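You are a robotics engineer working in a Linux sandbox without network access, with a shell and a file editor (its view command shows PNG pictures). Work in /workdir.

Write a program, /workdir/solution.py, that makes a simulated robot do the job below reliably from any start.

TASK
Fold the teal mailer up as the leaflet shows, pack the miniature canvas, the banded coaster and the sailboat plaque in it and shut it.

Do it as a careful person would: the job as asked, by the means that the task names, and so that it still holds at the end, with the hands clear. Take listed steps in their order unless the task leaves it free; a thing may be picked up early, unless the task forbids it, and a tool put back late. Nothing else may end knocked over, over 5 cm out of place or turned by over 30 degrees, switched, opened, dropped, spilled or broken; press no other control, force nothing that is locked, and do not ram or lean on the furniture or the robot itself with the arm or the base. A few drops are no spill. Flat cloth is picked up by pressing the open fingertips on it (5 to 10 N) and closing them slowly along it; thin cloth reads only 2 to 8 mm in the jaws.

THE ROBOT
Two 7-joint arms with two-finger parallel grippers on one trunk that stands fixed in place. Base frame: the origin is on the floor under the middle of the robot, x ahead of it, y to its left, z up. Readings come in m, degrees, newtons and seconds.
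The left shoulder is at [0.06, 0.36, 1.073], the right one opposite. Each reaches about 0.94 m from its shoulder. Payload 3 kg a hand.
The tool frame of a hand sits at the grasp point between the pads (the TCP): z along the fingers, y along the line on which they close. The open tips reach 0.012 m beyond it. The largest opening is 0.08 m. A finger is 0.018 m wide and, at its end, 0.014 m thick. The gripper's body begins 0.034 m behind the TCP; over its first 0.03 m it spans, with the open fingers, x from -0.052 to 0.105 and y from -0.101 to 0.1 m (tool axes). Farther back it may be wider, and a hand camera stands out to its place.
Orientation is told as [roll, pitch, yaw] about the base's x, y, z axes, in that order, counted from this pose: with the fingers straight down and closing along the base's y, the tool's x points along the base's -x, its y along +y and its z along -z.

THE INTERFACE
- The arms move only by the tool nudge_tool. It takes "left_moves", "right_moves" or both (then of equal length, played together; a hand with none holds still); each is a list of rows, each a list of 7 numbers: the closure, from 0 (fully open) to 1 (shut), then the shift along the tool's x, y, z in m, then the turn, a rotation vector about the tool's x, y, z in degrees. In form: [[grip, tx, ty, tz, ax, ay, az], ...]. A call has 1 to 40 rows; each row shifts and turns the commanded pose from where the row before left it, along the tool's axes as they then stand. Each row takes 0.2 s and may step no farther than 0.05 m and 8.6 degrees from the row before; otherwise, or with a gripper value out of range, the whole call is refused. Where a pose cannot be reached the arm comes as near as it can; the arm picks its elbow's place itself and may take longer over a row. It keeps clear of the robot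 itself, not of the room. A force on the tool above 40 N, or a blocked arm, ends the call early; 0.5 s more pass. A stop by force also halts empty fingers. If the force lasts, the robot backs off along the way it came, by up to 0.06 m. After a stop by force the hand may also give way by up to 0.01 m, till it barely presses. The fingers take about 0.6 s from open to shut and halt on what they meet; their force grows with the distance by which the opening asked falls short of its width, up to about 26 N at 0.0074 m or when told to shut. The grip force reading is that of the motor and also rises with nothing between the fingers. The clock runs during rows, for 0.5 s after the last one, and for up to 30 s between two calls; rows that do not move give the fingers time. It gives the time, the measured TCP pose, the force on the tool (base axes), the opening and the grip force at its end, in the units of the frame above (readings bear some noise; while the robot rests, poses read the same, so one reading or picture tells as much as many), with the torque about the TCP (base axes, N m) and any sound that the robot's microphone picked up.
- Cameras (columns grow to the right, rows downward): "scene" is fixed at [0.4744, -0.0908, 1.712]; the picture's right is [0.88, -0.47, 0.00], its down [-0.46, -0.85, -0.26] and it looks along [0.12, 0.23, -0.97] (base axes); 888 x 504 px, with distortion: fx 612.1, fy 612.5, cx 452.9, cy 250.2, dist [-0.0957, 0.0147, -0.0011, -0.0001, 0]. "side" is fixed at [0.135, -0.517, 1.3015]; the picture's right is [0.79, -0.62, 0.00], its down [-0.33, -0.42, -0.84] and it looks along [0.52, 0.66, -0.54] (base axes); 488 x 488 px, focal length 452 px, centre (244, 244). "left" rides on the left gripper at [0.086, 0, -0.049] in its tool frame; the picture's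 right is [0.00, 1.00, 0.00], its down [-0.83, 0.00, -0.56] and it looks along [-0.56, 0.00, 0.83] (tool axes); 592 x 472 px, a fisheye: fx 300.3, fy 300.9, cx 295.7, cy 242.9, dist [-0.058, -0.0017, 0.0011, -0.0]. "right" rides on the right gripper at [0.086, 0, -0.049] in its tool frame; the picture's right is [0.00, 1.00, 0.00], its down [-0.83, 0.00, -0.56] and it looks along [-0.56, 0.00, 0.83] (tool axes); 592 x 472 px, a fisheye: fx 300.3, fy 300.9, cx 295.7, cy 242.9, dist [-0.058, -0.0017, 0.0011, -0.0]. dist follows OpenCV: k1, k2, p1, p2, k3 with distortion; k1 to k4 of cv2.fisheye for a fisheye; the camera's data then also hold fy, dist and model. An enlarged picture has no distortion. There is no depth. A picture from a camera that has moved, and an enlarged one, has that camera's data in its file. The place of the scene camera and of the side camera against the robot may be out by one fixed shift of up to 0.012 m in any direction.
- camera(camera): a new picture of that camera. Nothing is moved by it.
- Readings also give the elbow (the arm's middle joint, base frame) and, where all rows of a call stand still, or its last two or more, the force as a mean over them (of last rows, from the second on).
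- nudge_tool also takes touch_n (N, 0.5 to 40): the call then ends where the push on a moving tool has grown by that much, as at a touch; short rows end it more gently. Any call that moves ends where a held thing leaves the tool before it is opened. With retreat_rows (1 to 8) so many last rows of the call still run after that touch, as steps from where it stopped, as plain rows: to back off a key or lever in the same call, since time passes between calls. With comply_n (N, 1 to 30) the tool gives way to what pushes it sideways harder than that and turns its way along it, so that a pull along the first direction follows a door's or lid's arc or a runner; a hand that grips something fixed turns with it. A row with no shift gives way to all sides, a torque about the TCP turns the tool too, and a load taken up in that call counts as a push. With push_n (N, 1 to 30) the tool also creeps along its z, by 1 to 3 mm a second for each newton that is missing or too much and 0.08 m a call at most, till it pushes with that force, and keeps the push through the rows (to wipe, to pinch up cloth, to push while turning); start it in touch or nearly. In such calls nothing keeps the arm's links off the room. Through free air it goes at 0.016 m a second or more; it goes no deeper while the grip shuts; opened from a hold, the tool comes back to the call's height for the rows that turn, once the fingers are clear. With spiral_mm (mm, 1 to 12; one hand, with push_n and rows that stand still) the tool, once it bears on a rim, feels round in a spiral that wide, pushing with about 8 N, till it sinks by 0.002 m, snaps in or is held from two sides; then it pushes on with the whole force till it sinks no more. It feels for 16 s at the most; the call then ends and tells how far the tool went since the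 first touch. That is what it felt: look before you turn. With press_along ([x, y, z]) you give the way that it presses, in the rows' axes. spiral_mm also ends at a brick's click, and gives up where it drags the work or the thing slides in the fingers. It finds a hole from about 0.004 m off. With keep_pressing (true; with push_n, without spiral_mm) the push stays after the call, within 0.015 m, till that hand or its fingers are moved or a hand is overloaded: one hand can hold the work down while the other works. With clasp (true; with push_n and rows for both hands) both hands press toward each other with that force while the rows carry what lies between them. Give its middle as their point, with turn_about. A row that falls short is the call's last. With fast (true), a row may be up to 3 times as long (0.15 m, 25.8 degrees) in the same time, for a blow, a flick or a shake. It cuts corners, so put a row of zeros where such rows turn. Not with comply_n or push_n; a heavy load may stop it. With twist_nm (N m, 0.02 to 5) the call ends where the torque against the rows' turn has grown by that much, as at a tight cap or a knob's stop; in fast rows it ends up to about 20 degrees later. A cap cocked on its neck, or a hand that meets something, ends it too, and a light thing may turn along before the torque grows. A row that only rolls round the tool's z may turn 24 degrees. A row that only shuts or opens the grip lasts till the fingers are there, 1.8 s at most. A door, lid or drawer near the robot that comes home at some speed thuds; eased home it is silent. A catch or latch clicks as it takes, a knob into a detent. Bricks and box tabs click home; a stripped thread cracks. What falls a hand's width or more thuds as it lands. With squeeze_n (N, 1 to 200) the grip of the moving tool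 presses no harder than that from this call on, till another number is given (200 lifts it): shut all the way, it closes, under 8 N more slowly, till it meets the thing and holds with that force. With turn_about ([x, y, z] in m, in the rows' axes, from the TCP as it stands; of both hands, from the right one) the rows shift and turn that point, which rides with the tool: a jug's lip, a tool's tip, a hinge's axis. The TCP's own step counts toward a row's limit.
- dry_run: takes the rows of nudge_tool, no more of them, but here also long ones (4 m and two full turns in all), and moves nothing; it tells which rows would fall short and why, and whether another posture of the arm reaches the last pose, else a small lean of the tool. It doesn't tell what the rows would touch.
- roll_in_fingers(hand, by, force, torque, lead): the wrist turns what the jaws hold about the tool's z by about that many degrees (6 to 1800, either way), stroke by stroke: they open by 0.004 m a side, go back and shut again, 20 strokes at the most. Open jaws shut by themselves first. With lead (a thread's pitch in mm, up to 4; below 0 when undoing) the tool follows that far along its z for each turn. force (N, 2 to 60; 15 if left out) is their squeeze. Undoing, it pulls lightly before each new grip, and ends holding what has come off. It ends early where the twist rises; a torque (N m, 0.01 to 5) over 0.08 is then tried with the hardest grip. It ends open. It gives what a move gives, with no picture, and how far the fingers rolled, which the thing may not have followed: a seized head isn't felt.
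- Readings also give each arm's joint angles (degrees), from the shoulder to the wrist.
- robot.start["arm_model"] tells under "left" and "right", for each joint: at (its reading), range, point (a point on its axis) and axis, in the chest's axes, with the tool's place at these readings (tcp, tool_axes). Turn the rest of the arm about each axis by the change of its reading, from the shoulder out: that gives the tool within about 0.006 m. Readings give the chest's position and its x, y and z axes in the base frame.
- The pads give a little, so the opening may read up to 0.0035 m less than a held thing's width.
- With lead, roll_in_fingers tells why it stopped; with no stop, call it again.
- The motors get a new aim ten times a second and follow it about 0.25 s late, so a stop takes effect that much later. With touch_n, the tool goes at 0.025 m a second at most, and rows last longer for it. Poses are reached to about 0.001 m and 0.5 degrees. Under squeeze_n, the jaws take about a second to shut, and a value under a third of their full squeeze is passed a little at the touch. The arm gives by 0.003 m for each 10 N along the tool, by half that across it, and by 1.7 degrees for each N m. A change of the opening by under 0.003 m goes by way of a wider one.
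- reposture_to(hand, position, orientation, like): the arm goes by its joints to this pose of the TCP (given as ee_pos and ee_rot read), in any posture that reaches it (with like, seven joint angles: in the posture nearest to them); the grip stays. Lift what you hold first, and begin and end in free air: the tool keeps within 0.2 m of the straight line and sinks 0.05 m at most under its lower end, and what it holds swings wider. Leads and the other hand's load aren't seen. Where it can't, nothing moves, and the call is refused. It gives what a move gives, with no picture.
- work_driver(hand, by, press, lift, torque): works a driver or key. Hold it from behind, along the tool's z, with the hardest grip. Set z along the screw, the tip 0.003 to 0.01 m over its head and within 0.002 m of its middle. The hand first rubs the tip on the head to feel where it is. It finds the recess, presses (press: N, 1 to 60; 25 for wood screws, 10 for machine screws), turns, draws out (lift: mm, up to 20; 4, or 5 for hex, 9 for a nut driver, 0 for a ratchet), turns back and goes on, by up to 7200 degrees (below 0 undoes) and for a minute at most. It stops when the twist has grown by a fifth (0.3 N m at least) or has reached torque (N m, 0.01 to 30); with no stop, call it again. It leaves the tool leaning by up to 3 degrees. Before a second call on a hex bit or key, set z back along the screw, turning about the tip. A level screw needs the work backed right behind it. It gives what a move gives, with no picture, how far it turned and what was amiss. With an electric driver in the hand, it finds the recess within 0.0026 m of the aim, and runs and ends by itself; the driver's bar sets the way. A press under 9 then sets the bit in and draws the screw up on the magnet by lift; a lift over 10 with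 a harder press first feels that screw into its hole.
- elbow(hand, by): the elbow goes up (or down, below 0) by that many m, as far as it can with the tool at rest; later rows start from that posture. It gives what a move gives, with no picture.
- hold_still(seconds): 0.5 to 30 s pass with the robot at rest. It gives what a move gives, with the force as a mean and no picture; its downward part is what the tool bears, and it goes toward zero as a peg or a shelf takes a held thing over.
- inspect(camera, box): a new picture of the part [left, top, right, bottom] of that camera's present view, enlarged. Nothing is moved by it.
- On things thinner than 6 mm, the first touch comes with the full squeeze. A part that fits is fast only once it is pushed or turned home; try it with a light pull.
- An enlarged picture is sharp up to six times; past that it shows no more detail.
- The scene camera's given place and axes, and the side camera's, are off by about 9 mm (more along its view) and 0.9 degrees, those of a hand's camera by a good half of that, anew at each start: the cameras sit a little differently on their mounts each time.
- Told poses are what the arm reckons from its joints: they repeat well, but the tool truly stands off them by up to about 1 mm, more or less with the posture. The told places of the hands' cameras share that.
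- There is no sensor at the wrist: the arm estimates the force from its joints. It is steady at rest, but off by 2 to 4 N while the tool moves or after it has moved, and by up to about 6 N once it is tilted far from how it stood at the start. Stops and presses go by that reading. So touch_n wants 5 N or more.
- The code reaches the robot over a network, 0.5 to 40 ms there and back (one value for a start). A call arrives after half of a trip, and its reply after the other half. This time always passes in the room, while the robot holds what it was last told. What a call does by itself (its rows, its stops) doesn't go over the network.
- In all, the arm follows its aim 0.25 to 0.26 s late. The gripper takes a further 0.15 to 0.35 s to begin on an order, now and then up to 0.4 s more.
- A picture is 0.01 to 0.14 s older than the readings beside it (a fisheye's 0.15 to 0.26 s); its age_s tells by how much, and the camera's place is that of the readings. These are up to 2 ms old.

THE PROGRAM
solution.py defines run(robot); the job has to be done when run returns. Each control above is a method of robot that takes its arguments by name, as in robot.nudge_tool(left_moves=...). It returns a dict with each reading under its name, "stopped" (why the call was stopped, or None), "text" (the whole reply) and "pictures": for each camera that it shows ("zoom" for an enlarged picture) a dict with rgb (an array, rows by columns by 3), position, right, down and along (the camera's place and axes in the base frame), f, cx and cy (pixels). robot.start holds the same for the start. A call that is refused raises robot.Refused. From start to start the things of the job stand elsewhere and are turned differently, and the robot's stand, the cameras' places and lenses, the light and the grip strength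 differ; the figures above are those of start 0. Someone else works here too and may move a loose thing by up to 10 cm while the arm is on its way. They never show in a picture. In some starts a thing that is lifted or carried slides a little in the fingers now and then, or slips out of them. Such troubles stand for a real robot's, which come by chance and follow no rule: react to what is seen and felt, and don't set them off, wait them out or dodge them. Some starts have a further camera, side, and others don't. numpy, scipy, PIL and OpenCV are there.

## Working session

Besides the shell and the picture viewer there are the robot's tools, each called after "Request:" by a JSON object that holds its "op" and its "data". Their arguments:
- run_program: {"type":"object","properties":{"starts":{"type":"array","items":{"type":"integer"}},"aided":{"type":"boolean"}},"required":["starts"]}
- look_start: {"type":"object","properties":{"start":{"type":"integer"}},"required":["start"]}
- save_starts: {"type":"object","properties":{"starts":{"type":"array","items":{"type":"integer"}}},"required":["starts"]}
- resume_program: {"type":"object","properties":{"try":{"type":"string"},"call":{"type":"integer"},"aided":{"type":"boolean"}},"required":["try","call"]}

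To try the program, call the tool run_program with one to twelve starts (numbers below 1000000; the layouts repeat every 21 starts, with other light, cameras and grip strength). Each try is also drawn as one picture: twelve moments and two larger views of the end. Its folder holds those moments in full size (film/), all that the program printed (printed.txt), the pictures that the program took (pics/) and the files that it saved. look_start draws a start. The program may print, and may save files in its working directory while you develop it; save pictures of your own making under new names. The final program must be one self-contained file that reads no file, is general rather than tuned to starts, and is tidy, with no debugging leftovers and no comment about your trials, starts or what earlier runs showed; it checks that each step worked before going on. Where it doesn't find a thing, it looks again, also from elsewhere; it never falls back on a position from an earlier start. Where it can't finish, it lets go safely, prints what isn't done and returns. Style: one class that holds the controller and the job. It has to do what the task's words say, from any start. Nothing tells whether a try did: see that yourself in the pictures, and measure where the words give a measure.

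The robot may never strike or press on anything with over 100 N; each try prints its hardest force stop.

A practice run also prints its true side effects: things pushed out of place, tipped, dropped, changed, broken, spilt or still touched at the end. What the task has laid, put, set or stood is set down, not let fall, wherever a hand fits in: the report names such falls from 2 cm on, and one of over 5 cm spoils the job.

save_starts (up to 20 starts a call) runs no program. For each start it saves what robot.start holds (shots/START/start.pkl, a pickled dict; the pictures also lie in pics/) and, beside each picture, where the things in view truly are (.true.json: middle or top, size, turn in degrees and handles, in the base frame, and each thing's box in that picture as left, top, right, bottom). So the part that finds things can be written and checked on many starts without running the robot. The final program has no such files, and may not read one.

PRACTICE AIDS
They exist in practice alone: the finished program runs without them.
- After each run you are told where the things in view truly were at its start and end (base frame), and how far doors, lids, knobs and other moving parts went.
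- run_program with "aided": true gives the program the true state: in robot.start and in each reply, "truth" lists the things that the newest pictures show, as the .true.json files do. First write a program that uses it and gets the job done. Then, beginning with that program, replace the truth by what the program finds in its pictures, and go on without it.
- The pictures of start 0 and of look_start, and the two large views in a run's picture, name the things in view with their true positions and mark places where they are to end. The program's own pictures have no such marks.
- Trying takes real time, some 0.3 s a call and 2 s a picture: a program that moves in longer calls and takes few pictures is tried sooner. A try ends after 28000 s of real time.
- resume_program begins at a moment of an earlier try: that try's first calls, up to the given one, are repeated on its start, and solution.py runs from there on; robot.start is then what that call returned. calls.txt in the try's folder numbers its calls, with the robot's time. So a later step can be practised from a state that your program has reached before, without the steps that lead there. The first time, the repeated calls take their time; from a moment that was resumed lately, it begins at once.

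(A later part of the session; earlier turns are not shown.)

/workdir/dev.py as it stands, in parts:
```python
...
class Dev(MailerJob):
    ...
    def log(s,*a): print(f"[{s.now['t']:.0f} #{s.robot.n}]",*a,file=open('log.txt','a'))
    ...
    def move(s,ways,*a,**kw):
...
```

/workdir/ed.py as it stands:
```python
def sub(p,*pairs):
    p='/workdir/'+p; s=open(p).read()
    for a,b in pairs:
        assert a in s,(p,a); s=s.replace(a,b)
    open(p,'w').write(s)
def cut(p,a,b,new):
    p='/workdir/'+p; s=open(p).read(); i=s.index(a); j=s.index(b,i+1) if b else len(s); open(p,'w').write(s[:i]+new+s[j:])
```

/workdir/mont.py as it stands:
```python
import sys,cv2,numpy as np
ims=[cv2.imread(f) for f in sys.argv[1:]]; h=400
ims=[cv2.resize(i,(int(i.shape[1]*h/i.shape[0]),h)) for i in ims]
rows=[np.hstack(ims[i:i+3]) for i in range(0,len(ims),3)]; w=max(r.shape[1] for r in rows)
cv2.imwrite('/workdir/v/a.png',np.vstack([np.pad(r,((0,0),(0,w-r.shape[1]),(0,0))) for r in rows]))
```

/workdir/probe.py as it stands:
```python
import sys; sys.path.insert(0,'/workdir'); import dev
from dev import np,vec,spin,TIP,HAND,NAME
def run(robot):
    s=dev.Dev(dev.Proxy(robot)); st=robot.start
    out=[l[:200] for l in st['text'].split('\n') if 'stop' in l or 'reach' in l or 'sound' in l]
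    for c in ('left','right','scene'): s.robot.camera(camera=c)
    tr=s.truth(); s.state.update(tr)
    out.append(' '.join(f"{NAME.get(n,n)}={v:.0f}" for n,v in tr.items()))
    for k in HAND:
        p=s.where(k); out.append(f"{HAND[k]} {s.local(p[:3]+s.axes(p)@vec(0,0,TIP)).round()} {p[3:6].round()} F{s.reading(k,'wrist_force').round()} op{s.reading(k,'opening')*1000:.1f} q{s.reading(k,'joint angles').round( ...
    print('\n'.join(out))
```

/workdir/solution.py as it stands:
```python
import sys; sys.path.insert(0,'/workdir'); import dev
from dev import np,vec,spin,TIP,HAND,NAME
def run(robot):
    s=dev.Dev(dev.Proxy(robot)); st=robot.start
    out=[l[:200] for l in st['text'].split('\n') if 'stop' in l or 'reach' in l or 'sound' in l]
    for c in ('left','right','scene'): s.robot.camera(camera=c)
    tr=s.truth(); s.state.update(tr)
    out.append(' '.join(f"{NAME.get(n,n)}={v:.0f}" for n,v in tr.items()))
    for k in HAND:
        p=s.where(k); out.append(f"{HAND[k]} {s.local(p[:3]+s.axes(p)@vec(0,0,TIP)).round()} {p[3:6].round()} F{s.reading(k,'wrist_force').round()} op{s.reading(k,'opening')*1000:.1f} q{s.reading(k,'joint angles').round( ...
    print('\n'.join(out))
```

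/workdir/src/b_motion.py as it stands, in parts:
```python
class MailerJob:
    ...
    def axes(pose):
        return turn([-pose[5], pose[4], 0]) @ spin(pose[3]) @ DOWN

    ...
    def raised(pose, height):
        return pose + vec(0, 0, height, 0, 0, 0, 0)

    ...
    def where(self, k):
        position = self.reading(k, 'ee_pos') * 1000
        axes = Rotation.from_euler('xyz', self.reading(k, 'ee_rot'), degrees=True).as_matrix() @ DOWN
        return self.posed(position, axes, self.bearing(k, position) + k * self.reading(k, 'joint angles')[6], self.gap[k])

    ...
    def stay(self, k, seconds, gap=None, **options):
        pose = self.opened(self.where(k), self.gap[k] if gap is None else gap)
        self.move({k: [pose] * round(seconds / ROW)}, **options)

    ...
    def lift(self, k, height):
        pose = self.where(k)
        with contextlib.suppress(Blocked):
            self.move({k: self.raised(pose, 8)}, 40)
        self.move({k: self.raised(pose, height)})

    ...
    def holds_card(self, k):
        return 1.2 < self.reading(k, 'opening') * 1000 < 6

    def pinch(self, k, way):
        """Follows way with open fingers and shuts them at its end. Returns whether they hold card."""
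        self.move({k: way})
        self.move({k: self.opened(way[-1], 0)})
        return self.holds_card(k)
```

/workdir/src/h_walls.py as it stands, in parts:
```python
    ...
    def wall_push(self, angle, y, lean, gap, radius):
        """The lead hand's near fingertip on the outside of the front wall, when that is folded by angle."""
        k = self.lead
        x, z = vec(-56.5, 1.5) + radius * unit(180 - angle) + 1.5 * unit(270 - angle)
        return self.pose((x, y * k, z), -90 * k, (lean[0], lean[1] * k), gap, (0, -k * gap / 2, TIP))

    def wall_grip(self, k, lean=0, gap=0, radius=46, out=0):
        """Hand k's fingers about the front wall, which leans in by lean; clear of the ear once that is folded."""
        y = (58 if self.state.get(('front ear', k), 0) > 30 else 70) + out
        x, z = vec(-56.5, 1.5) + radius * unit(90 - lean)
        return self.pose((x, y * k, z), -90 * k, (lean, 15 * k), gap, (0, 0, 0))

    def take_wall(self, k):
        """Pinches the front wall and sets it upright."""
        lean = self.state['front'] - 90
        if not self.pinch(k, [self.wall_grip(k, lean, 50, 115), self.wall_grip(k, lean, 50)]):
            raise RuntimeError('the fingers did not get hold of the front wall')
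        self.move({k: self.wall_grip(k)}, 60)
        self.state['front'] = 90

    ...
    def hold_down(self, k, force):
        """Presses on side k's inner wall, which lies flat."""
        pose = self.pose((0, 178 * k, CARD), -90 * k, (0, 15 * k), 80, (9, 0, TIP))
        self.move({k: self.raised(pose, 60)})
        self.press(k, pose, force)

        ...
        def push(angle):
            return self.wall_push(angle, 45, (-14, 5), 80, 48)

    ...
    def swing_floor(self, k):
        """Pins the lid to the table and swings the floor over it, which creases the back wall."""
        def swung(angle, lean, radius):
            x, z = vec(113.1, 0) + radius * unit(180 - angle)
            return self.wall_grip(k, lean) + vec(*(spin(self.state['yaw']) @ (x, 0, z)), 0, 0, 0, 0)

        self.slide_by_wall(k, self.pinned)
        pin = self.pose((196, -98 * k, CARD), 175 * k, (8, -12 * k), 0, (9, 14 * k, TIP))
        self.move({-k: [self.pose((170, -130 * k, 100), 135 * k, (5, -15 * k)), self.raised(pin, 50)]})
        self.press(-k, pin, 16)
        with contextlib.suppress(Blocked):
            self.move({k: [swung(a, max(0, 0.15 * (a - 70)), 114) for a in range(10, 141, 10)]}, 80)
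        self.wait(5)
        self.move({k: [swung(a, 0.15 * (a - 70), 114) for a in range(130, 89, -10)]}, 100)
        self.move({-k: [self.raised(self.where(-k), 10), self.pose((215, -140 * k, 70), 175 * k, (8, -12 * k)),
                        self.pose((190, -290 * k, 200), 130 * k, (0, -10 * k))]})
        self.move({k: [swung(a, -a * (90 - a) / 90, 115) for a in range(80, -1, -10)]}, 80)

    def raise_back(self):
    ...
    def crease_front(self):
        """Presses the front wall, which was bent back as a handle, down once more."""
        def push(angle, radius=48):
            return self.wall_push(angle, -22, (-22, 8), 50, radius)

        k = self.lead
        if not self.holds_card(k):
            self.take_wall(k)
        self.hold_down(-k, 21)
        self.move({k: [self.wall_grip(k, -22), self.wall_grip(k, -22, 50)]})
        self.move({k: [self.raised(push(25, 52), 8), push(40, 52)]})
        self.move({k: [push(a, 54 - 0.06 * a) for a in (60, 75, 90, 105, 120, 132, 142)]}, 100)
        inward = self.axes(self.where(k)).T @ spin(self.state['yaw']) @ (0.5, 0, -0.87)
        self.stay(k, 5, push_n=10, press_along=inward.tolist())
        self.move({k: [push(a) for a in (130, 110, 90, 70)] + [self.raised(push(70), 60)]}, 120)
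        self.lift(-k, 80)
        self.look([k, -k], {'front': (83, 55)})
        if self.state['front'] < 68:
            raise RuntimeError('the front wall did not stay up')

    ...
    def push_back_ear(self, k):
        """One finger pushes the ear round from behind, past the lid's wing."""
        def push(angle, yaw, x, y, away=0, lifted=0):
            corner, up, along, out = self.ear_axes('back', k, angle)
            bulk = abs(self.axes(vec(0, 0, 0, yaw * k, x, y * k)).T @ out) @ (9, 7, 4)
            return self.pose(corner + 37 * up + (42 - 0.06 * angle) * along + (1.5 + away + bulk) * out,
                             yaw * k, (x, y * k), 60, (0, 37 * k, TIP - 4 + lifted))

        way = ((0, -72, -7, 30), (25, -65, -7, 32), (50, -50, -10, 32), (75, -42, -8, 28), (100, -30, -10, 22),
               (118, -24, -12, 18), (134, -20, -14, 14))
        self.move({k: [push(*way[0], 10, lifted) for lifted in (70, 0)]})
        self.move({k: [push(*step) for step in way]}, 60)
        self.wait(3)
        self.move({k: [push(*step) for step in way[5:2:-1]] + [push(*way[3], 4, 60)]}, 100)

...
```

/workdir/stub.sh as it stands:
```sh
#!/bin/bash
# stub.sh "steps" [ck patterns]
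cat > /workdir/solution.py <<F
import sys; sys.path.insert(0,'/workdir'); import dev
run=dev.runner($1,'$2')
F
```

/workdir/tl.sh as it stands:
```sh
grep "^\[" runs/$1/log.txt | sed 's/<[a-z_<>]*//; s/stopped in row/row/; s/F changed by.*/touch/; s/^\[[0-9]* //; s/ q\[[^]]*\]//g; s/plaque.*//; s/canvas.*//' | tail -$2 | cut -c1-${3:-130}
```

```bash
cd /workdir; python3 - <<'E'
from ed import sub,cut
cut('src/h_walls.py',"        def push(angle, radius=48):","        inward = self.axes(self.where(k)).T",
'''        def push(angle, radius=48, y=-22):
            return self.wall_push(angle, y, (-22, 8), 50, radius)

        k = self.lead
        held = self.holds_card(k)
        start = 35 if held else self.state['front']
        below = max(start - 17, 12)
        self.hold_down(-k, 21)
        if held:
            self.move({k: [self.wall_grip(k, -22), self.wall_grip(k, -22, 50)]})
        else:
            self.move({k: self.raised(push(below, 78, 55), 80)})
        self.move({k: [self.raised(push(below, 78, 55), 8), push(below, 78), push(below, 53), push(start + 5, 52)]})
        self.move({k: [push(a, 54 - 0.06 * a) for a in (45, 60, 75, 90, 105, 120, 132, 142) if a > start + 15]}, 100)
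''')
sub('src/h_walls.py',
("""        self.move({k: [swung(a, -a * (90 - a) / 90, 115) for a in range(80, -1, -10)]}, 80)
""","""        way = [swung(a, -a * (90 - a) / 90, 115) for a in range(80, -1, -10)]
        self.move({k: way[:-2]}, 80)
        if self.move({k: way[-2:]}, 25, touch_n=9):
            self.stay(k, 1, 12)
            self.pinch(k, [self.wall_grip(k, 0, 12)])
        if not self.holds_card(k):
            raise RuntimeError('the front wall slipped from the fingers')
"""),
("""        k = self.lead
        self.take_wall(k)
        self.lift(-k, 90)
""","""        k = self.lead
        if self.state['front'] < 60:
            self.crease_front()
        self.take_wall(k)
        self.lift(-k, 90)
"""))
E
sed -n '/def fit(/,$p' src/c_sight.py | head -95; sed -n '/def push_back_ear/,$p' src/h_walls.py | sed -n '16,200p'
```

```text
    def fit(self, pictures, state, spread, calibrate=False, reaches=(24, 24, 18, 12, 8, 5, 3, 3)):
        """Fits the state's entries named in spread (their expected error) to the teal outlines.

        Returns the state and, for each panel, how many of its silhouette points were met and how many there are.
        """
        names, cameras = list(spread), sorted({p['name'] for p in pictures}) if calibrate else []
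        sigma = np.concatenate([[spread[n] for n in names]] + [
            np.repeat((9, 0.9) if camera == 'scene' else (5, 0.5), 3) for camera in cameras])
        prior = np.concatenate([[state.get(n, 0) for n in names]] + [np.zeros(6) for _ in cameras])

        def unpack(values):
            mounts = dict(zip(cameras, values[len(names):].reshape(-1, 6)))
            return {**state, **dict(zip(names, values))}, {**self.mounts, **mounts}

        def misses(values, matches):
            trial, mounts = unpack(values)
            placed = self.placed_panels(trial)
            return np.concatenate([
                ((found - self.project(p, np.vstack(self.faces(p, placed)[0])[index], mounts[p['name']])) * normals).sum(1)
                for p, (index, normals, found) in zip(pictures, matches)])

        values = prior.astype(float)
        for reach in reaches:
            trial, mounts = unpack(values)
            matches = [self.match_outline(p, trial, mounts[p['name']], reach) for p in pictures]
            miss = misses(values, matches)
            seen = np.isfinite(miss)
            slope = np.array([(miss - misses(values + step * 1e-3, matches))[seen] / 1e-3 for step in np.diag(sigma)]).T
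            step = np.zeros(len(values))
            for _ in range(6):
                weight = 1 / (1 + ((miss[seen] - slope @ step) / (0.3 * reach))**2)**2 / (1 + 0.3 * reach)**2
                step = np.linalg.solve(slope.T @ (slope * weight[:, None]) + np.eye(len(values)),
                                       slope.T @ (miss[seen] * weight) + (prior - values) / sigma)
            values = values + step * sigma
        met = np.abs(misses(values, matches)) < 2
        owner = np.repeat(np.arange(len(PANELS)), [len(points) for points in OUTLINES.values()])
        owner = np.concatenate([owner[index] for index, _, _ in matches])
        state, self.mounts = unpack(values)
        return state, {name: (met[owner == i].sum(), (owner == i).sum()) for i, name in enumerate(PANELS)}


    def measure(self, cameras, expected=None, drift=6):
        """Measures the mailer's place and creases; expected gives the likely angles of those just worked on."""
        expected = expected or {}
        pictures = self.snap(*cameras)
        state = {**self.state, **{name: angles[0] for name, angles in expected.items()}}
        spread = {'x': drift, 'y': drift, 'yaw': drift / 2, **{
            name: 15 if name in expected else 4 if name in self.state else 0.5 for name in PANELS if name != 'floor'}}

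        def attempt(start):
            fitted, met = self.fit(pictures, start, spread)
            hits, count = np.sum(list(met.values()), 0)
            return hits / max(count, 200), {name: fitted[name] for name in start}

        share, state = attempt(state)
        for name, angles in expected.items():
            for angle in angles[1:]:
                other, guess = attempt({**state, name: angle})
                if other > share + 0.015:
                    share, state = other, guess
        if share > 0.35:
            self.state = state
        return share > 0.35

    def viewpoint(self, k, height=190, x=-30):
        return self.unfolded(k, self.pose((x, 180 * k, height), -90 * k, (0, 15 * k), 80))

    def look(self, hands, expected=None, drift=6, height=190, x=-30):
        """Takes these hands beside the mailer and measures it, from other places if need be."""
        for back, up in ((0, 0), (40, 40), (-30, 80)):
            self.move({k: self.viewpoint(k, height + up, x - back) for k in hands})
            for k in hands:
                self.untwist(k)
            if self.measure([HAND[k] for k in hands] + ['scene'], expected, drift):
                return
            drift += 10
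        raise RuntimeError('the mailer was lost from sight')
    def twist_front_ear(self, k):
        """The fingers pinch the ear and twist it round: a push would only tilt the wall."""
        def grip(angle, gap=0, height=44):
            pose = self.pose(corner + height * up + 32 * along, -90 * k, (self.state['front'] - 90, 0), gap, (0, 0, 0))
            return self.turned(pose, corner, -k * angle * up)

        corner, up, along, _ = self.ear_axes('front', k, 0)
        start = self.state.get(('front ear', k), 0)
        if self.pinch(k, [grip(start, 40, 110), grip(start, 40)]):
            self.move({k: [grip(angle) for angle in np.linspace(start, 136, 9)]}, 60)
            self.wait(3)
            self.move({k: [grip(angle) for angle in (120, 100, 82)]}, 60)
            start = 82
        self.move({k: [grip(start, 30)] * 4 + [grip(start, 30, 110)]})

    def fold_ear(self, wall, k):
        ear = f'{wall} ear', k
        for tries in itertools.count():
            if self.state.get(ear, 0) > (66 if tries < 2 else 52):
                return
            if tries == 3:
                raise RuntimeError(f'a {wall} ear did not stay folded')
            (self.push_back_ear if wall == 'back' else self.twist_front_ear)(k)
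            self.look([k], {ear: (80, 55, 30, 0)}, 3, x=-30 if wall == 'back' else 30)

    def fold_ears(self):
        for k in (self.lead, -self.lead):
            self.hold_down(-k, 16)
            self.look([k], drift=3)
            self.fold_ear('back', k)
            self.fold_ear('front', k)
            self.lift(-k, 80)
            self.look([1, -1])
```

```bash
cd /workdir; ls runs/127_start106/pics | grep png | tail -6 | tr '\n' ' '; ls runs/127_start106/*.pkl | tail -4; grep "FIT fold_ear " runs/127_start10[38]/log.txt | cut -c18-120; sed -n '/def match_outline/,/def fit/p' src/c_sight.py | head -50; ls *.py | tr '\n' ' '
```

```text
131_right.png 132_scene.png 140_right.png 141_scene.png 149_right.png 150_scene.png runs/127_start106/look0101.pkl
runs/127_start106/look0109.pkl
runs/127_start106/look0117.pkl
runs/127_start106/look0125.pkl
/log.txt:[181 #115] FIT fold_ear True x=560 y=121 yaw=1 B=62 eRB=41
/log.txt:[196 #123] FIT fold_ear True x=560 y=122 yaw=1 eRB=82
/log.txt:[217 #133] FIT fold_ear True x=558 y=121 yaw=0 eRB=82(+6) eRF=82
/log.txt:[246 #156] FIT fold_ear True x=559 y=121 yaw=0 eLB=77(+2)
/log.txt:[267 #166] FIT fold_ear True x=558 y=121 yaw=0 eLF=80(+5)
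/log.txt:[300 #172] FIT fold_ear True x=559 y=171 yaw=0 B=62 eRB=74
/log.txt:[321 #182] FIT fold_ear True x=559 y=171 yaw=0 eRF=81
/log.txt:[348 #205] FIT fold_ear True x=560 y=171 yaw=0 eRF=80(+3) eLB=75
/log.txt:[369 #215] FIT fold_ear True x=561 y=171 yaw=0 eRF=79(+3) eLF=82(+6)
    def match_outline(self, picture, state, mount, reach):
        """For the points on the model's silhouette: index, normal, and the teal edge within reach (else NaN)."""
        outlines, inner = self.faces(picture, self.placed_panels(state))
        polygons = [self.project(picture, points, mount) for points in outlines]
        mask = np.zeros(picture['teal'].shape, np.uint8)
        for polygon in polygons:
            cv2.fillPoly(mask, [np.round(polygon * 16).astype(np.int32)], 1, shift=4)
        pixels = np.vstack(polygons)
        along = np.vstack([(np.roll(p, -1, 0) - np.roll(p, 1, 0)) * side for p, side in zip(polygons, inner)])
        normals = along[:, ::-1] * [-1, 1] / (np.linalg.norm(along, axis=1)[:, None] + 1e-9)

        def profile(image, offsets):
            return self.sample(image, pixels[:, None] + normals[:, None] * offsets[..., None])

        cover = profile(mask, vec(-3.5, -2, 2, 3.5, 5))
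        index = np.flatnonzero((cover == [1, 1, 0, 0, 0]).all(1) & (profile(picture['valid'], vec(0))[:, 0] > 0.9))
        pixels, normals = pixels[index], normals[index]
        if not len(index):
            return index, normals, pixels
        offsets = np.arange(-reach - 3, reach + 3.1)
        teal = profile(picture['teal'], offsets) > 0.2
        edge = teal[:, :-5] & teal[:, 1:-4] & teal[:, 2:-3] & ~teal[:, 3:-2] & ~teal[:, 4:-1] & ~teal[:, 5:]
        cost = np.where(edge, np.abs(offsets[2:-3] + 0.5), np.inf)
        shift = offsets[2:-3][cost.argmin(1)] + 0.5
        level = profile(picture['contrast'], shift[:, None] + np.linspace(-3, 3, 13))
        drop = level[:, :2].mean(1) - level[:, -2:].mean(1)
        share = (level[:, 2:-2].mean(1) - level[:, -2:].mean(1)) / np.maximum(drop, 1)
        found = pixels + normals * (shift + (np.clip(share, 0, 1) - 0.5) * 4.5)[:, None]
        sideways = self.sample(picture['contrast'], found[:, None] + (normals[:, ::-1] * [-1, 1])[:, None] * vec(-2, 2)[:, None])
        found[~edge.any(1) | (drop < 10) | (np.abs(sideways[:, 1] - sideways[:, 0]) > 0.6 * drop)] = np.nan
        return index, normals, found

    def fit(self, pictures, state, spread, calibrate=False, reaches=(24, 24, 18, 12, 8, 5, 3, 3)):
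arm.py build.py core.py dev.py ed.py geo.py lib.py mont.py off.py ortho.py probe.py rect.py sheet.py sol_v1.py solution.py steps.py summ.py t.py t2.py t3.py view.py zooms.py 
```

```bash
cd /workdir; ./stub.sh "['hold_down(1,16)','look([-1],drift=3)','test()']" "127_start106"; cat >> solution.py <<'E'
mv=dev.Dev.move
def move(s,ways,*a,**kw):
    if s.trace and len(ways.get(-1,[]))==7 and a==(60,):
        for p in ways[-1]: r=mv(s,{-1:p},*a,**kw)
        return r
    return mv(s,ways,*a,**kw)
def test(s):
    s.trace='right scene'; s.show='x y yaw B lid eRB wR'; s.log('STATE',{k:round(v) for k,v in s.state.items()}); s.push_back_ear(-1)
dev.Dev.move=move; dev.Dev.test=test
E
```

```text
(no output)
```

Request:
{"op": "resume_program", "data": {"try": "runs/127_start106", "call": 92, "aided": true}}

```text
start 106: the program ran to its end; ended at 183 s after 37 calls; force stops 0; side effects: mailer left inner is still touched; picture: runs/129_start106/film.png
truly, at the start (base frame, m): teal mailer middle [0.404, 0.127, 0.741], turned -103.0 degrees; miniature canvas middle [0.464, -0.141, 0.748], turned 70.0 degrees; teal mailer inside top [0.408, 0.126, 0.743], turned -103.0 degrees; banded coaster middle [0.562, -0.166, 0.748], turned -116.0 degrees; sailboat plaque middle [0.626, -0.084, 0.749], turned 150.0 degrees; teal mailer left outer wall middle [0.433, 0.246, 0.741], turned to -0.0 degrees (shut 90.0, open 0.0); teal mailer left wall top middle [0.44, 0.278, 0.741], turned to 0.0 degrees (shut 90.0, open 0.0); teal mailer left back ear middle [0.513, 0.219, 0.741], turned to 0.0 degrees (shut 90.0, open 0.0); teal mailer left inner wall middle [0.448, 0.308, 0.741], turned to 0.0 degrees (shut 90.0, open 0.0); teal mailer left front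 ear middle [0.349, 0.258, 0.741], turned to -0.0 degrees (shut 90.0, open 0.0); teal mailer left lid wing middle [0.594, 0.188, 0.741], turned to 0.0 degrees (shut 90.0, open 0.0); teal mailer back wall middle [0.488, 0.107, 0.741], turned to -0.0 degrees (shut 90.0, open 0.0); teal mailer front wall middle [0.321, 0.147, 0.741], turned to 0.0 degrees (shut 90.0, open 0.0); teal mailer lid middle [0.569, 0.087, 0.741], turned to -0.0 degrees (shut 90.0, open 0.0); top knob middle [0.37, 0.464, 0.76], turned -90.0 degrees; holed disc middle [0.535, 0.459, 0.75], turned -90.0 degrees
truly, at the end (base frame, m): teal mailer middle [0.53, 0.151, 0.742], turned -90.0 degrees; miniature canvas middle [0.464, -0.141, 0.748], turned 70.0 degrees; teal mailer inside top [0.534, 0.151, 0.743], turned -90.0 degrees; banded coaster middle [0.562, -0.166, 0.748], turned -116.0 degrees; sailboat plaque middle [0.626, -0.084, 0.749], turned 150.0 degrees; teal mailer left inner wall middle [0.529, 0.337, 0.741], turned to 0.5 degrees (shut 90.0, open 0.0); teal mailer left wall top middle [0.529, 0.306, 0.741], turned to -0.5 degrees (shut 90.0, open 0.0); teal mailer left outer wall middle [0.529, 0.273, 0.741], turned to -0.0 degrees (shut 90.0, open 0.0); teal mailer left front ear middle [0.469, 0.265, 0.769], turned to -0.9 degrees (shut 90.0, open 0.0); teal mailer left back ear middle [0.598, 0.266, 0.766], turned to 0.4 degrees (shut 90.0, open 0.0); teal mailer right back ear middle [0.578, 0.054, 0.777], turned to 74.7 degrees (shut 90.0, open 0.0); teal mailer right lid wing middle [0.637, 0.048, 0.844], turned to 0.2 degrees (shut 90.0, open 0.0); teal mailer right front ear middle [0.47, 0.036, 0.769], turned to -0.9 degrees (shut 90.0, open 0.0); teal mailer right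 outer wall middle [0.53, 0.028, 0.742], turned to 0.0 degrees (shut 90.0, open 0.0); teal mailer right wall top middle [0.53, -0.004, 0.742], turned to 0.0 degrees (shut 90.0, open 0.0); teal mailer right inner wall middle [0.531, -0.036, 0.742], turned to -0.0 degrees (shut 90.0, open 0.0)
truly, parts that move: teal mailer left outer wall turns from 90 (shut) to 0 (open) degrees: -0 at the start, -1.3 to 2.4 on the way, -0 at the end; teal mailer left wall top turns from 90 (shut) to 0 (open) degrees: 0 at the start, -0.6 to 0.4 on the way, -0.5 at the end; teal mailer left back ear turns from 90 (shut) to 0 (open) degrees: 0 at the start, -0.2 to 0.4 on the way, 0.4 at the end; teal mailer left inner wall turns from 90 (shut) to 0 (open) degrees: 0 at the start, 0 to 0.7 on the way, 0.5 at the end; teal mailer left front ear turns from 90 (shut) to 0 (open) degrees: -0 at the start, -13.7 to -0 on the way, -0.9 at the end; teal mailer left lid wing turns from 90 (shut) to 0 (open) degrees: 0 at the start, 0 to 0.1 on the way, -0 at the end; teal mailer back wall turns from 90 (shut) to 0 (open) degrees: -0 at the start, -0 to 87.2 on the way, 62.8 at the end; teal mailer front wall turns from 90 (shut) to 0 (open) degrees: 0 at the start, -36.6 to 143.1 on the way, 82.1 at the end
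resumed 127_start106/ck_crease_front.pkl 0.4
OK 183
```

```bash
cd /workdir; bash tl.sh 129_start106 20 130 | sed 's/oaster.*//'; ls runs/129_start106/pics | grep png | tr '\n' ' '
```

```text
#101] FIT  True x=528(-2) y=151 yaw=1
#101] STATE {'x': 528, 'y': 151, 'yaw': 1, 'front': 83, 'back': 65, 'lid': 4}
#102]   push_back_ear |R [ 56 -119 25] F[ 1 -1 1] op59.9
#104]      TRUE x=530 y=151 yaw=0 eRB=0 wR=0 
#105]   push_back_ear |R [ 46 -120 29] F[ 3 0 -1] op59.9
#107]      TRUE x=530 y=151 yaw=0 eRB=5 wR=0 
#108]   push_back_ear |R [ 32 -114 39] F[3 0 0] op60.3
#110]      TRUE x=530 y=151 yaw=0 eRB=14 wR=0 
#111]   push_back_ear |R [ 23 -100 50] F[ 2 -1 -1] op60.3
#113]      TRUE x=529 y=151 yaw=0 eRB=34 wR=0 
#114]   push_back_ear |R [ 17 -85 55] F[ 3 -3 -2] op60.3
#116]      TRUE x=529 y=151 yaw=0 B=82 eRB=60 wR=0 
#117]   push_back_ear |R [ 20 -65 56] F[ 1 -2 -1] op60.3
#119]      TRUE x=530 y=151 yaw=0 B=79 eRB=100 wR=0 
#120]   push_back_ear |R [ 23 -51 55] F[ 1 -1 0] op59.9
#122]      TRUE x=530 y=151 yaw=0 B=66 eRB=118 lid=2 wR=0 
#123]   push_back_ear |R [ 29 -40 50] F[ 0 -1 0] op59.9
#125]      TRUE x=530 y=151 yaw=0 B=63 eRB=132 lid=2 wR=0 
#127]   push_back_ear |R [ 10 -117 107] F[ 1 0 -1] op59.9
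#129]      TRUE x=530 y=151 yaw=0 eRB=75 wR=0 
115_scene.png 124_right.png 125_scene.png 127_right.png 128_scene.png 130_right.png 131_scene.png 133_right.png 134_scene.png 136_right.png 137_scene.png 139_right.png 140_scene.png 142_right.png 143_scene.png 145_right.png 146_scene.png 148_right.png 149_scene.png 152_right.png 153_scene.png 
```

```bash
cd /workdir; python3 - <<'E'
from ed import sub,cut
sub('src/h_walls.py',
("def push(angle, yaw, x, y, away=0, lifted=0):","def push(angle, height, yaw, x, y, away=0, lifted=0):"),
("corner + 37 * up + (42","corner + height * up + (42"),
("""((0, -72, -7, 30), (25, -65, -7, 32), (50, -50, -10, 32), (75, -42, -8, 28), (100, -30, -10, 22),
               (118, -24, -12, 18), (134, -20, -14, 14))""",
"""((0, 37, -72, -7, 30), (25, 33, -65, -7, 32), (50, 29, -50, -10, 32), (75, 29, -42, -8, 28),
               (100, 32, -30, -10, 22), (118, 35, -24, -12, 18), (134, 37, -20, -14, 14))"""))
E
ls runs/126_start108/film | tr '\n' ' '; echo; awk '$4=="camera"||$4=="inspect"{t=int($2); if(t!=p) printf "%s:%s ", $1,t; p=t}' runs/126_start108/calls.txt | cut -d' ' -f24-62; echo; ls runs/126_start108/pics | grep scene.png | tr '\n' ' ' | sed 's/_scene.png//g'
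```

```text
00_0s.png 01_81s.png 02_166s.png 03_260s.png 04_403s.png 05_454s.png 06_559s.png 07_671s.png 08_791s.png 09_837s.png 10_877s.png 11_927s.png 
189:323 198:331 213:355 222:368 230:382 240:403 246:408 255:417 269:440 278:454 284:458 293:468 301:482 311:503 317:508 330:526 335:531 352:558 360:573 400:641 417:668 421:671 425:674 467:739 468:740 495:791 502:799 505:804 508:806 515:815 531:837 537:844 540:850 543:854 548:860 559:877 565:885 574:897 579:905

000 004 028 066 080 093 106 120 130 141 166 170 174 189 201 218 226 243 251 259 270 277 285 301 309 316 324 332 342 349 361 367 383 391 434 450 454 458 502 531 536 551 567 571 577 595 599 609 
```

```bash
cd /workdir; P=runs/126_start108/pics; ls $P | grep -E "^(3[89]|4[0-5]).*png" | tr '\n' ' '; python3 mont.py $P/390_*.png $P/391_scene.png $P/433_*.png $P/434_scene.png $P/449_*.png $P/450_scene.png; sed -n '360,418p' runs/126_start108/calls.txt | awk '{printf "%s:%s%s ", $1,$2,substr($4,1,1)}'
```

```text
382_right.png 383_scene.png 390_left.png 391_scene.png 432_left.png 433_right.png 434_scene.png 449_left.png 450_scene.png 453_left.png 454_scene.png 457_left.png 458_scene.png 360:573.5c 361:573.6c 362:577.5n 363:579.0n 364:583.9n 365:586.4n 366:587.6n 367:589.8n 368:590.5n 369:592.0n 370:593.4n 371:594.9n 372:596.1n 373:597.6n 374:598.3n 375:599.8n 376:600.5n 377:602.5n 378:605.0n 379:607.3n 380:609.2n 381:609.9n 382:612.1n 383:614.3n 384:615.7n 385:617.8n 386:619.9n 387:621.2n 388:622.1n 389:624.0n 390:625.2n 391:626.1n 392:627.9n 393:631.4n 394:634.9n 395:635.8n 396:636.5n 397:637.4n 398:640.4n 399:641.4h 400:641.4c 401:641.4c 402:641.5c 403:644.2n 404:645.4n 405:646.2n 406:649.3n 407:651.2n 408:652.3n 409:653.7n 410:657.0n 411:660.5h 412:662.3n 413:663.6n 414:664.9n 415:667.8n 416:668.8h 417:668.8c 418:668.9c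 
```

View /workdir/v/a.png

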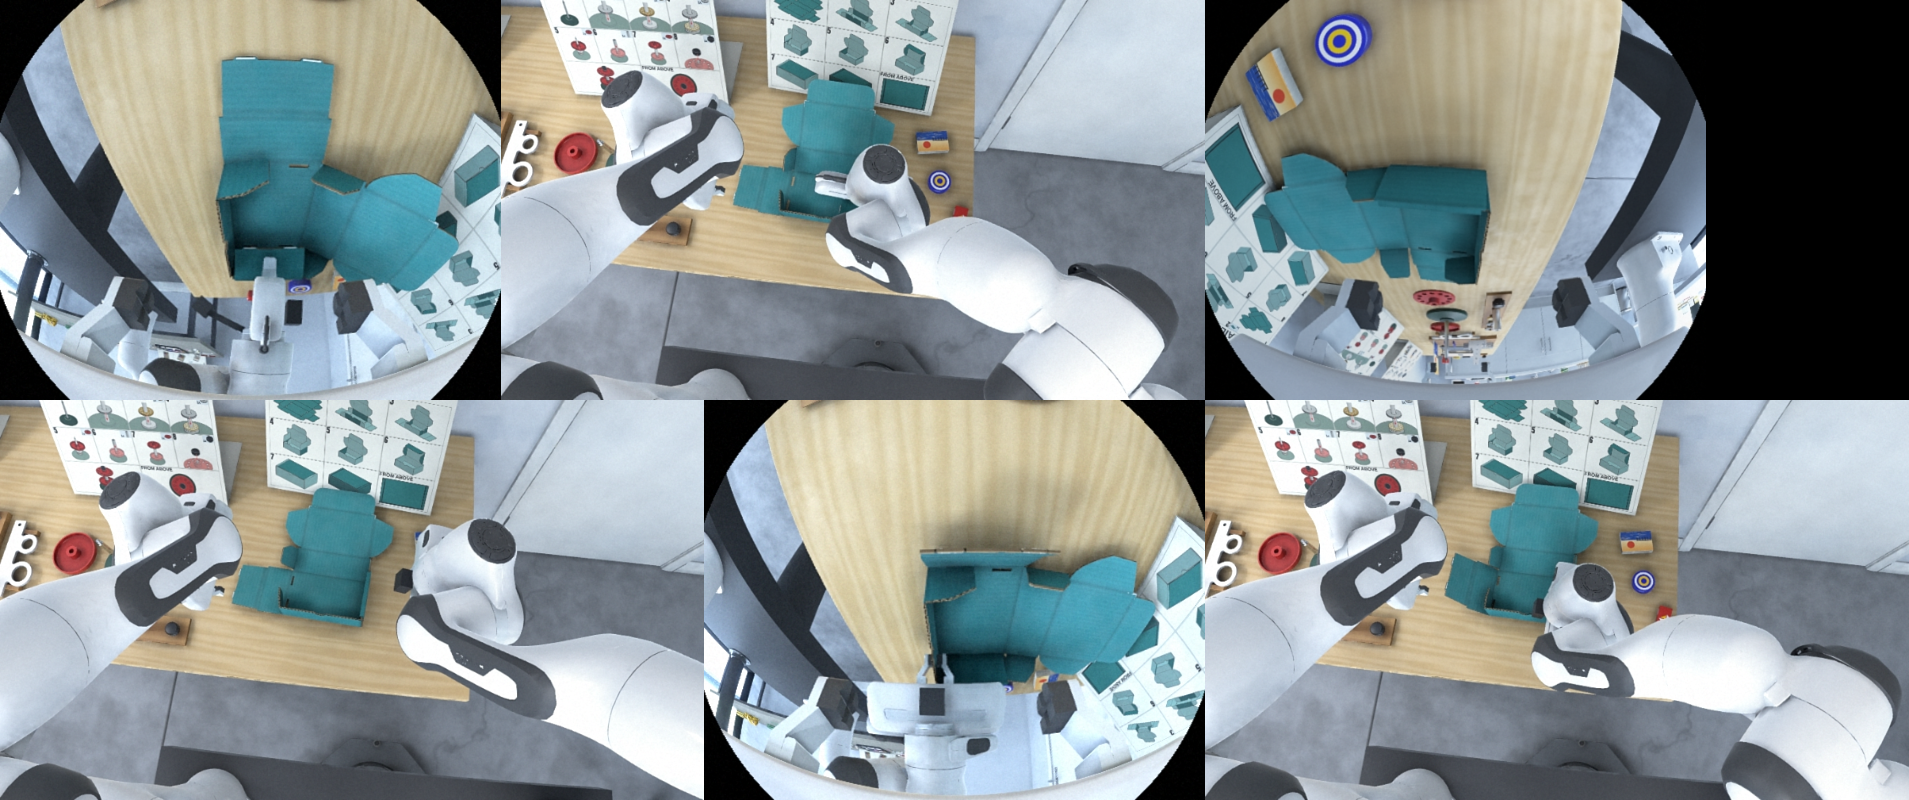

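```bash
cd /workdir; cp probe.py solution.py; awk '$4=="camera"||$4=="inspect"{t=int($2); if(t!=p) printf "%s:%s ", $1,t; p=t}' runs/126_start102/calls.txt | tr ' ' '\n' | tail -22 | tr '\n' ' '; echo; ls runs/126_start102/pics | grep png | tail -34 | tr '\n' ' '; sed -n '/def check_tray/,$p' src/j_pack.py
```

```text
387:585 392:593 395:598 400:604 403:606 406:611 411:616 414:618 429:643 434:651 437:656 442:660 445:663 460:685 465:692 468:694 471:700 476:705 479:708 494:733 499:741 502:744 
422_left.png 423_scene.png 427_right.png 430_scene.png 431_right.png 432_left.png 435_right.png 438_right.png 441_scene.png 442_right.png 443_left.png 446_right.png 449_right.png 464_left.png 465_scene.png 469_right.png 472_scene.png 473_right.png 474_left.png 477_right.png 480_right.png 495_left.png 496_scene.png 500_right.png 503_right.png 506_scene.png 507_right.png 508_left.png 511_right.png 514_right.png 529_left.png 530_scene.png 534_right.png 537_right.png     def check_tray(self):
        """Makes sure that the tray still stands where it was measured; if not, the left hand goes to look."""
        state, place = self.state, self.place()
        if self.measure(['left', 'right', 'scene'], drift=8) and np.linalg.norm(self.place() - place) < 6:
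            self.state = state
        else:
            self.look([1], drift=20)
            self.rest(1)

    def in_tray(self, name):
        """Where a thing lies on the tray's floor, as the right hand's camera sees it; None if it does not."""
        for x, y in ((-5, 0), (10, -30), (10, 30)):
            self.move({-1: self.pose((x, y, 125), 0, (-8, 0), 80)})
            place = self.find_thing(name, self.snap('right'), self.world((0, 0, 0)), 70, CARD, TEAL)
            if place is not None and (abs(self.local((*place[:2], TABLE))[:2]) < (50, 80)).all():
                return self.local((*place[:2], TABLE))[:2]
        return None

    def stow(self, name):
        """Carries the held thing low round the tray and sets it in. The hand leans so that its body clears the walls."""
        (x, y), width = SPOTS[name], THINGS[name][GRIP_TURN[name] == 0]
        k, here = np.sign(y), self.where(-1)
        start = self.local(here[:3])
        way = [self.pose((-20, -190, 29), 0)]
        if start[0] > -20:
            aside = self.over(self.world((start[0], min(start[1], -255), 0)), 29, here[3], gap=0)
            way = [aside, self.pose((-20, -255, 29), 0)] + way
        if not self.carry(name, way):
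            return False
        self.check_tray()
        if name == 'plaque':   # it has the least room, so a slide in the fingers counts
            held = self.find_thing(name, self.snap('right'), self.where(-1), 20, 26)
            if held is not None:
                x -= np.clip(self.local((*held[:2], TABLE))[0] + 17, -8, 12)

        def spot(height, lean=12, inward=0, gap=0):
            return self.pose((x, y - inward * k, height), 0, (0, -lean * k), gap, (0, 0, TIP + 3))

        way = [self.pose((-20, -160, 72), 0), self.pose((min(x, 0), y, 72), 0)]
        if not (self.carry(name, way) and self.carry(name, [spot(60, 6, 3), spot(30, 12, 3)], 60)):
            return False
        self.set_down(name, spot(3.5 + width / 2 * np.sin(np.radians(12))), width + 8)
        self.move({-1: [spot(30, 12, 4, width + 8), spot(75, 6, 6, width + 8)]})
        return True

    def push_coaster(self, place):
        """Pushes the coaster to the back wall, which the hand's body keeps it from being set down at."""
        def behind(x, height):
            return self.pose((x, place[1], height), 0, (0, 12))

        x = max(place[0] - 42, -42)
        self.move({-1: [behind(x, 85), behind(x, 40), behind(x, 12)]}, 100)
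        self.move({-1: behind(-11, 12)}, 40)
        self.move({-1: [behind(-18, 14), behind(-18, 85)]})

    def pack(self, name):
        for _ in range(4):
            self.make_room()
            if not self.pick(name):
                continue
            if not self.stow(name):
                self.things[name][:2] = self.where(-1)[:2]
                self.stay(-1, 0.8, 60)
                self.lift(-1, 100)
                if abs(self.local(self.where(-1)[:3])[1]) > 170:
                    continue
            place = self.in_tray(name)
            if place is not None:
                if name == 'coaster' and place[0] < 21:
                    self.push_coaster(place)
                del self.things[name]
                return
        raise RuntimeError(f'the {name} could not be packed')

    def pack_all(self):
        self.rest(1, -1)
        pictures = self.snap('scene')
        for name, last in self.things.items():
            place = self.find_thing(name, pictures, last)
            self.things[name] = last if place is None else place
        for name in [name for name in THINGS if name in self.things]:
            self.pack(name)
            if not self.measure(['right', 'scene'], drift=3):
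                self.look([1, -1], drift=20, height=220)
                self.rest(1)
```

Request:
{"op": "resume_program", "data": {"try": "runs/126_start108", "call": 365, "aided": true}}

```text
start 108: the program ran to its end; ended at 586 s after 3 calls; force stops 2, the hardest at 40 N; side effects: mailer left back ear is still touched; mailer right side is still touched; mailer right inner is still touched; picture: runs/130_start108/film.png
truly, at the start (base frame, m): teal mailer middle [0.465, 0.126, 0.741], turned 26.0 degrees; miniature canvas middle [0.7, -0.064, 0.748], turned 99.0 degrees; teal mailer inside top [0.464, 0.13, 0.743], turned 26.0 degrees; banded coaster middle [0.594, -0.056, 0.748], turned 111.0 degrees; sailboat plaque middle [0.509, -0.135, 0.749], turned -11.0 degrees; teal mailer right back ear middle [0.532, 0.252, 0.741], turned to 0.0 degrees (shut 90.0, open 0.0); teal mailer right lid wing middle [0.483, 0.324, 0.741], turned to 0.0 degrees (shut 90.0, open 0.0); teal mailer right outer wall middle [0.575, 0.18, 0.741], turned to -0.0 degrees (shut 90.0, open 0.0); teal mailer right wall top middle [0.605, 0.194, 0.741], turned to 0.0 degrees (shut 90.0, open 0.0); teal mailer back wall middle [0.428, 0.203, 0.741], turned to -0.0 degrees (shut 90.0, open 0.0); teal mailer right inner wall middle [0.633, 0.208, 0.741], turned to 0.0 degrees (shut 90.0, open 0.0); teal mailer lid middle [0.391, 0.278, 0.741], turned to -0.0 degrees (shut 90.0, open 0.0); teal mailer tuck flap middle [0.356, 0.35, 0.741], turned to -0.0 degrees (shut 90.0, open 0.0); teal mailer right front ear middle [0.606, 0.101, 0.741], turned to -0.0 degrees (shut 90.0, open 0.0); holed disc middle [0.585, 0.509, 0.75], turned -90.0 degrees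; top knob middle [0.42, 0.514, 0.76], turned -90.0 degrees
truly, at the end (base frame, m): teal mailer middle [0.51, 0.171, 0.742], turned -80.0 degrees; miniature canvas middle [0.7, -0.064, 0.748], turned 99.0 degrees; teal mailer inside top [0.514, 0.171, 0.743], turned -80.0 degrees; banded coaster middle [0.599, -0.086, 0.748], turned 114.0 degrees; sailboat plaque middle [0.509, -0.135, 0.749], turned -11.0 degrees; teal mailer right wall top middle [0.526, 0.083, 0.802], turned to 41.0 degrees (shut 90.0, open 0.0); teal mailer right inner wall middle [0.522, 0.109, 0.79], turned to 77.7 degrees (shut 90.0, open 0.0); teal mailer right outer wall middle [0.527, 0.08, 0.771], turned to 91.5 degrees (shut 90.0, open 0.0); teal mailer left back ear middle [0.559, 0.278, 0.777], turned to 74.8 degrees (shut 90.0, open 0.0); teal mailer right front ear middle [0.491, 0.082, 0.771], turned to 104.7 degrees (shut 90.0, open 0.0); teal mailer right back ear middle [0.592, 0.096, 0.777], turned to 94.0 degrees (shut 90.0, open 0.0); teal mailer left lid wing middle [0.641, 0.3, 0.803], turned to 0.0 degrees (shut 90.0, open 0.0); teal mailer front wall middle [0.452, 0.16, 0.77], turned to 84.4 degrees (shut 90.0, open 0.0); teal mailer left outer wall middle [0.488, 0.291, 0.742], turned to 0.3 degrees (shut 90.0, open 0.0); teal mailer left front ear middle [0.459, 0.259, 0.771], turned to 75.7 degrees (shut 90.0, open 0.0); teal mailer left wall top middle [0.483, 0.323, 0.742], turned to 0.7 degrees (shut 90.0, open 0.0)
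truly, parts that move: teal mailer right back ear turns from 90 (shut) to 0 (open) degrees: 0 at the start, 0 to 128.4 on the way, 94 at the end; teal mailer right lid wing turns from 90 (shut) to 0 (open) degrees: 0 at the start, 0 to 0.2 on the way, 0.1 at the end; teal mailer right outer wall turns from 90 (shut) to 0 (open) degrees: -0 at the start, -2 to 91.5 on the way, 91.5 at the end; teal mailer right wall top turns from 90 (shut) to 0 (open) degrees: 0 at the start, -0.5 to 53 on the way, 41 at the end; teal mailer back wall turns from 90 (shut) to 0 (open) degrees: -0 at the start, -0 to 91.8 on the way, 31.8 at the end; teal mailer right inner wall turns from 90 (shut) to 0 (open) degrees: 0 at the start, 0 to 77.7 on the way, 77.7 at the end; teal mailer lid turns from 90 (shut) to 0 (open) degrees: -0 at the start, -0 to 4.7 on the way, 0.5 at the end; teal mailer tuck flap turns from 90 (shut) to 0 (open) degrees: -0 at the start, -0 to 0.1 on the way, 0.1 at the end
stops so far: 2, the hardest at 40 N
x=510 y=171 yaw=10 F=84 Lo=0 Lt=1 Ro=92 Rt=41 Ri=78 eLF=76 eLB=75 eRF=105 eRB=94 wL=0
left [69. 96. 68.] [ -3. -26.  23.] F[ 6.  2. 19.] op0.0 q[ 18.  20.  -7. 137. 112.  21. -99.]
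right [  5. -75.  44.] [-3. -6. -8.] F[-3. -7.  2.] op41.3 q[ 53.  39.  -8. 110.  17.  23.  35.]
```

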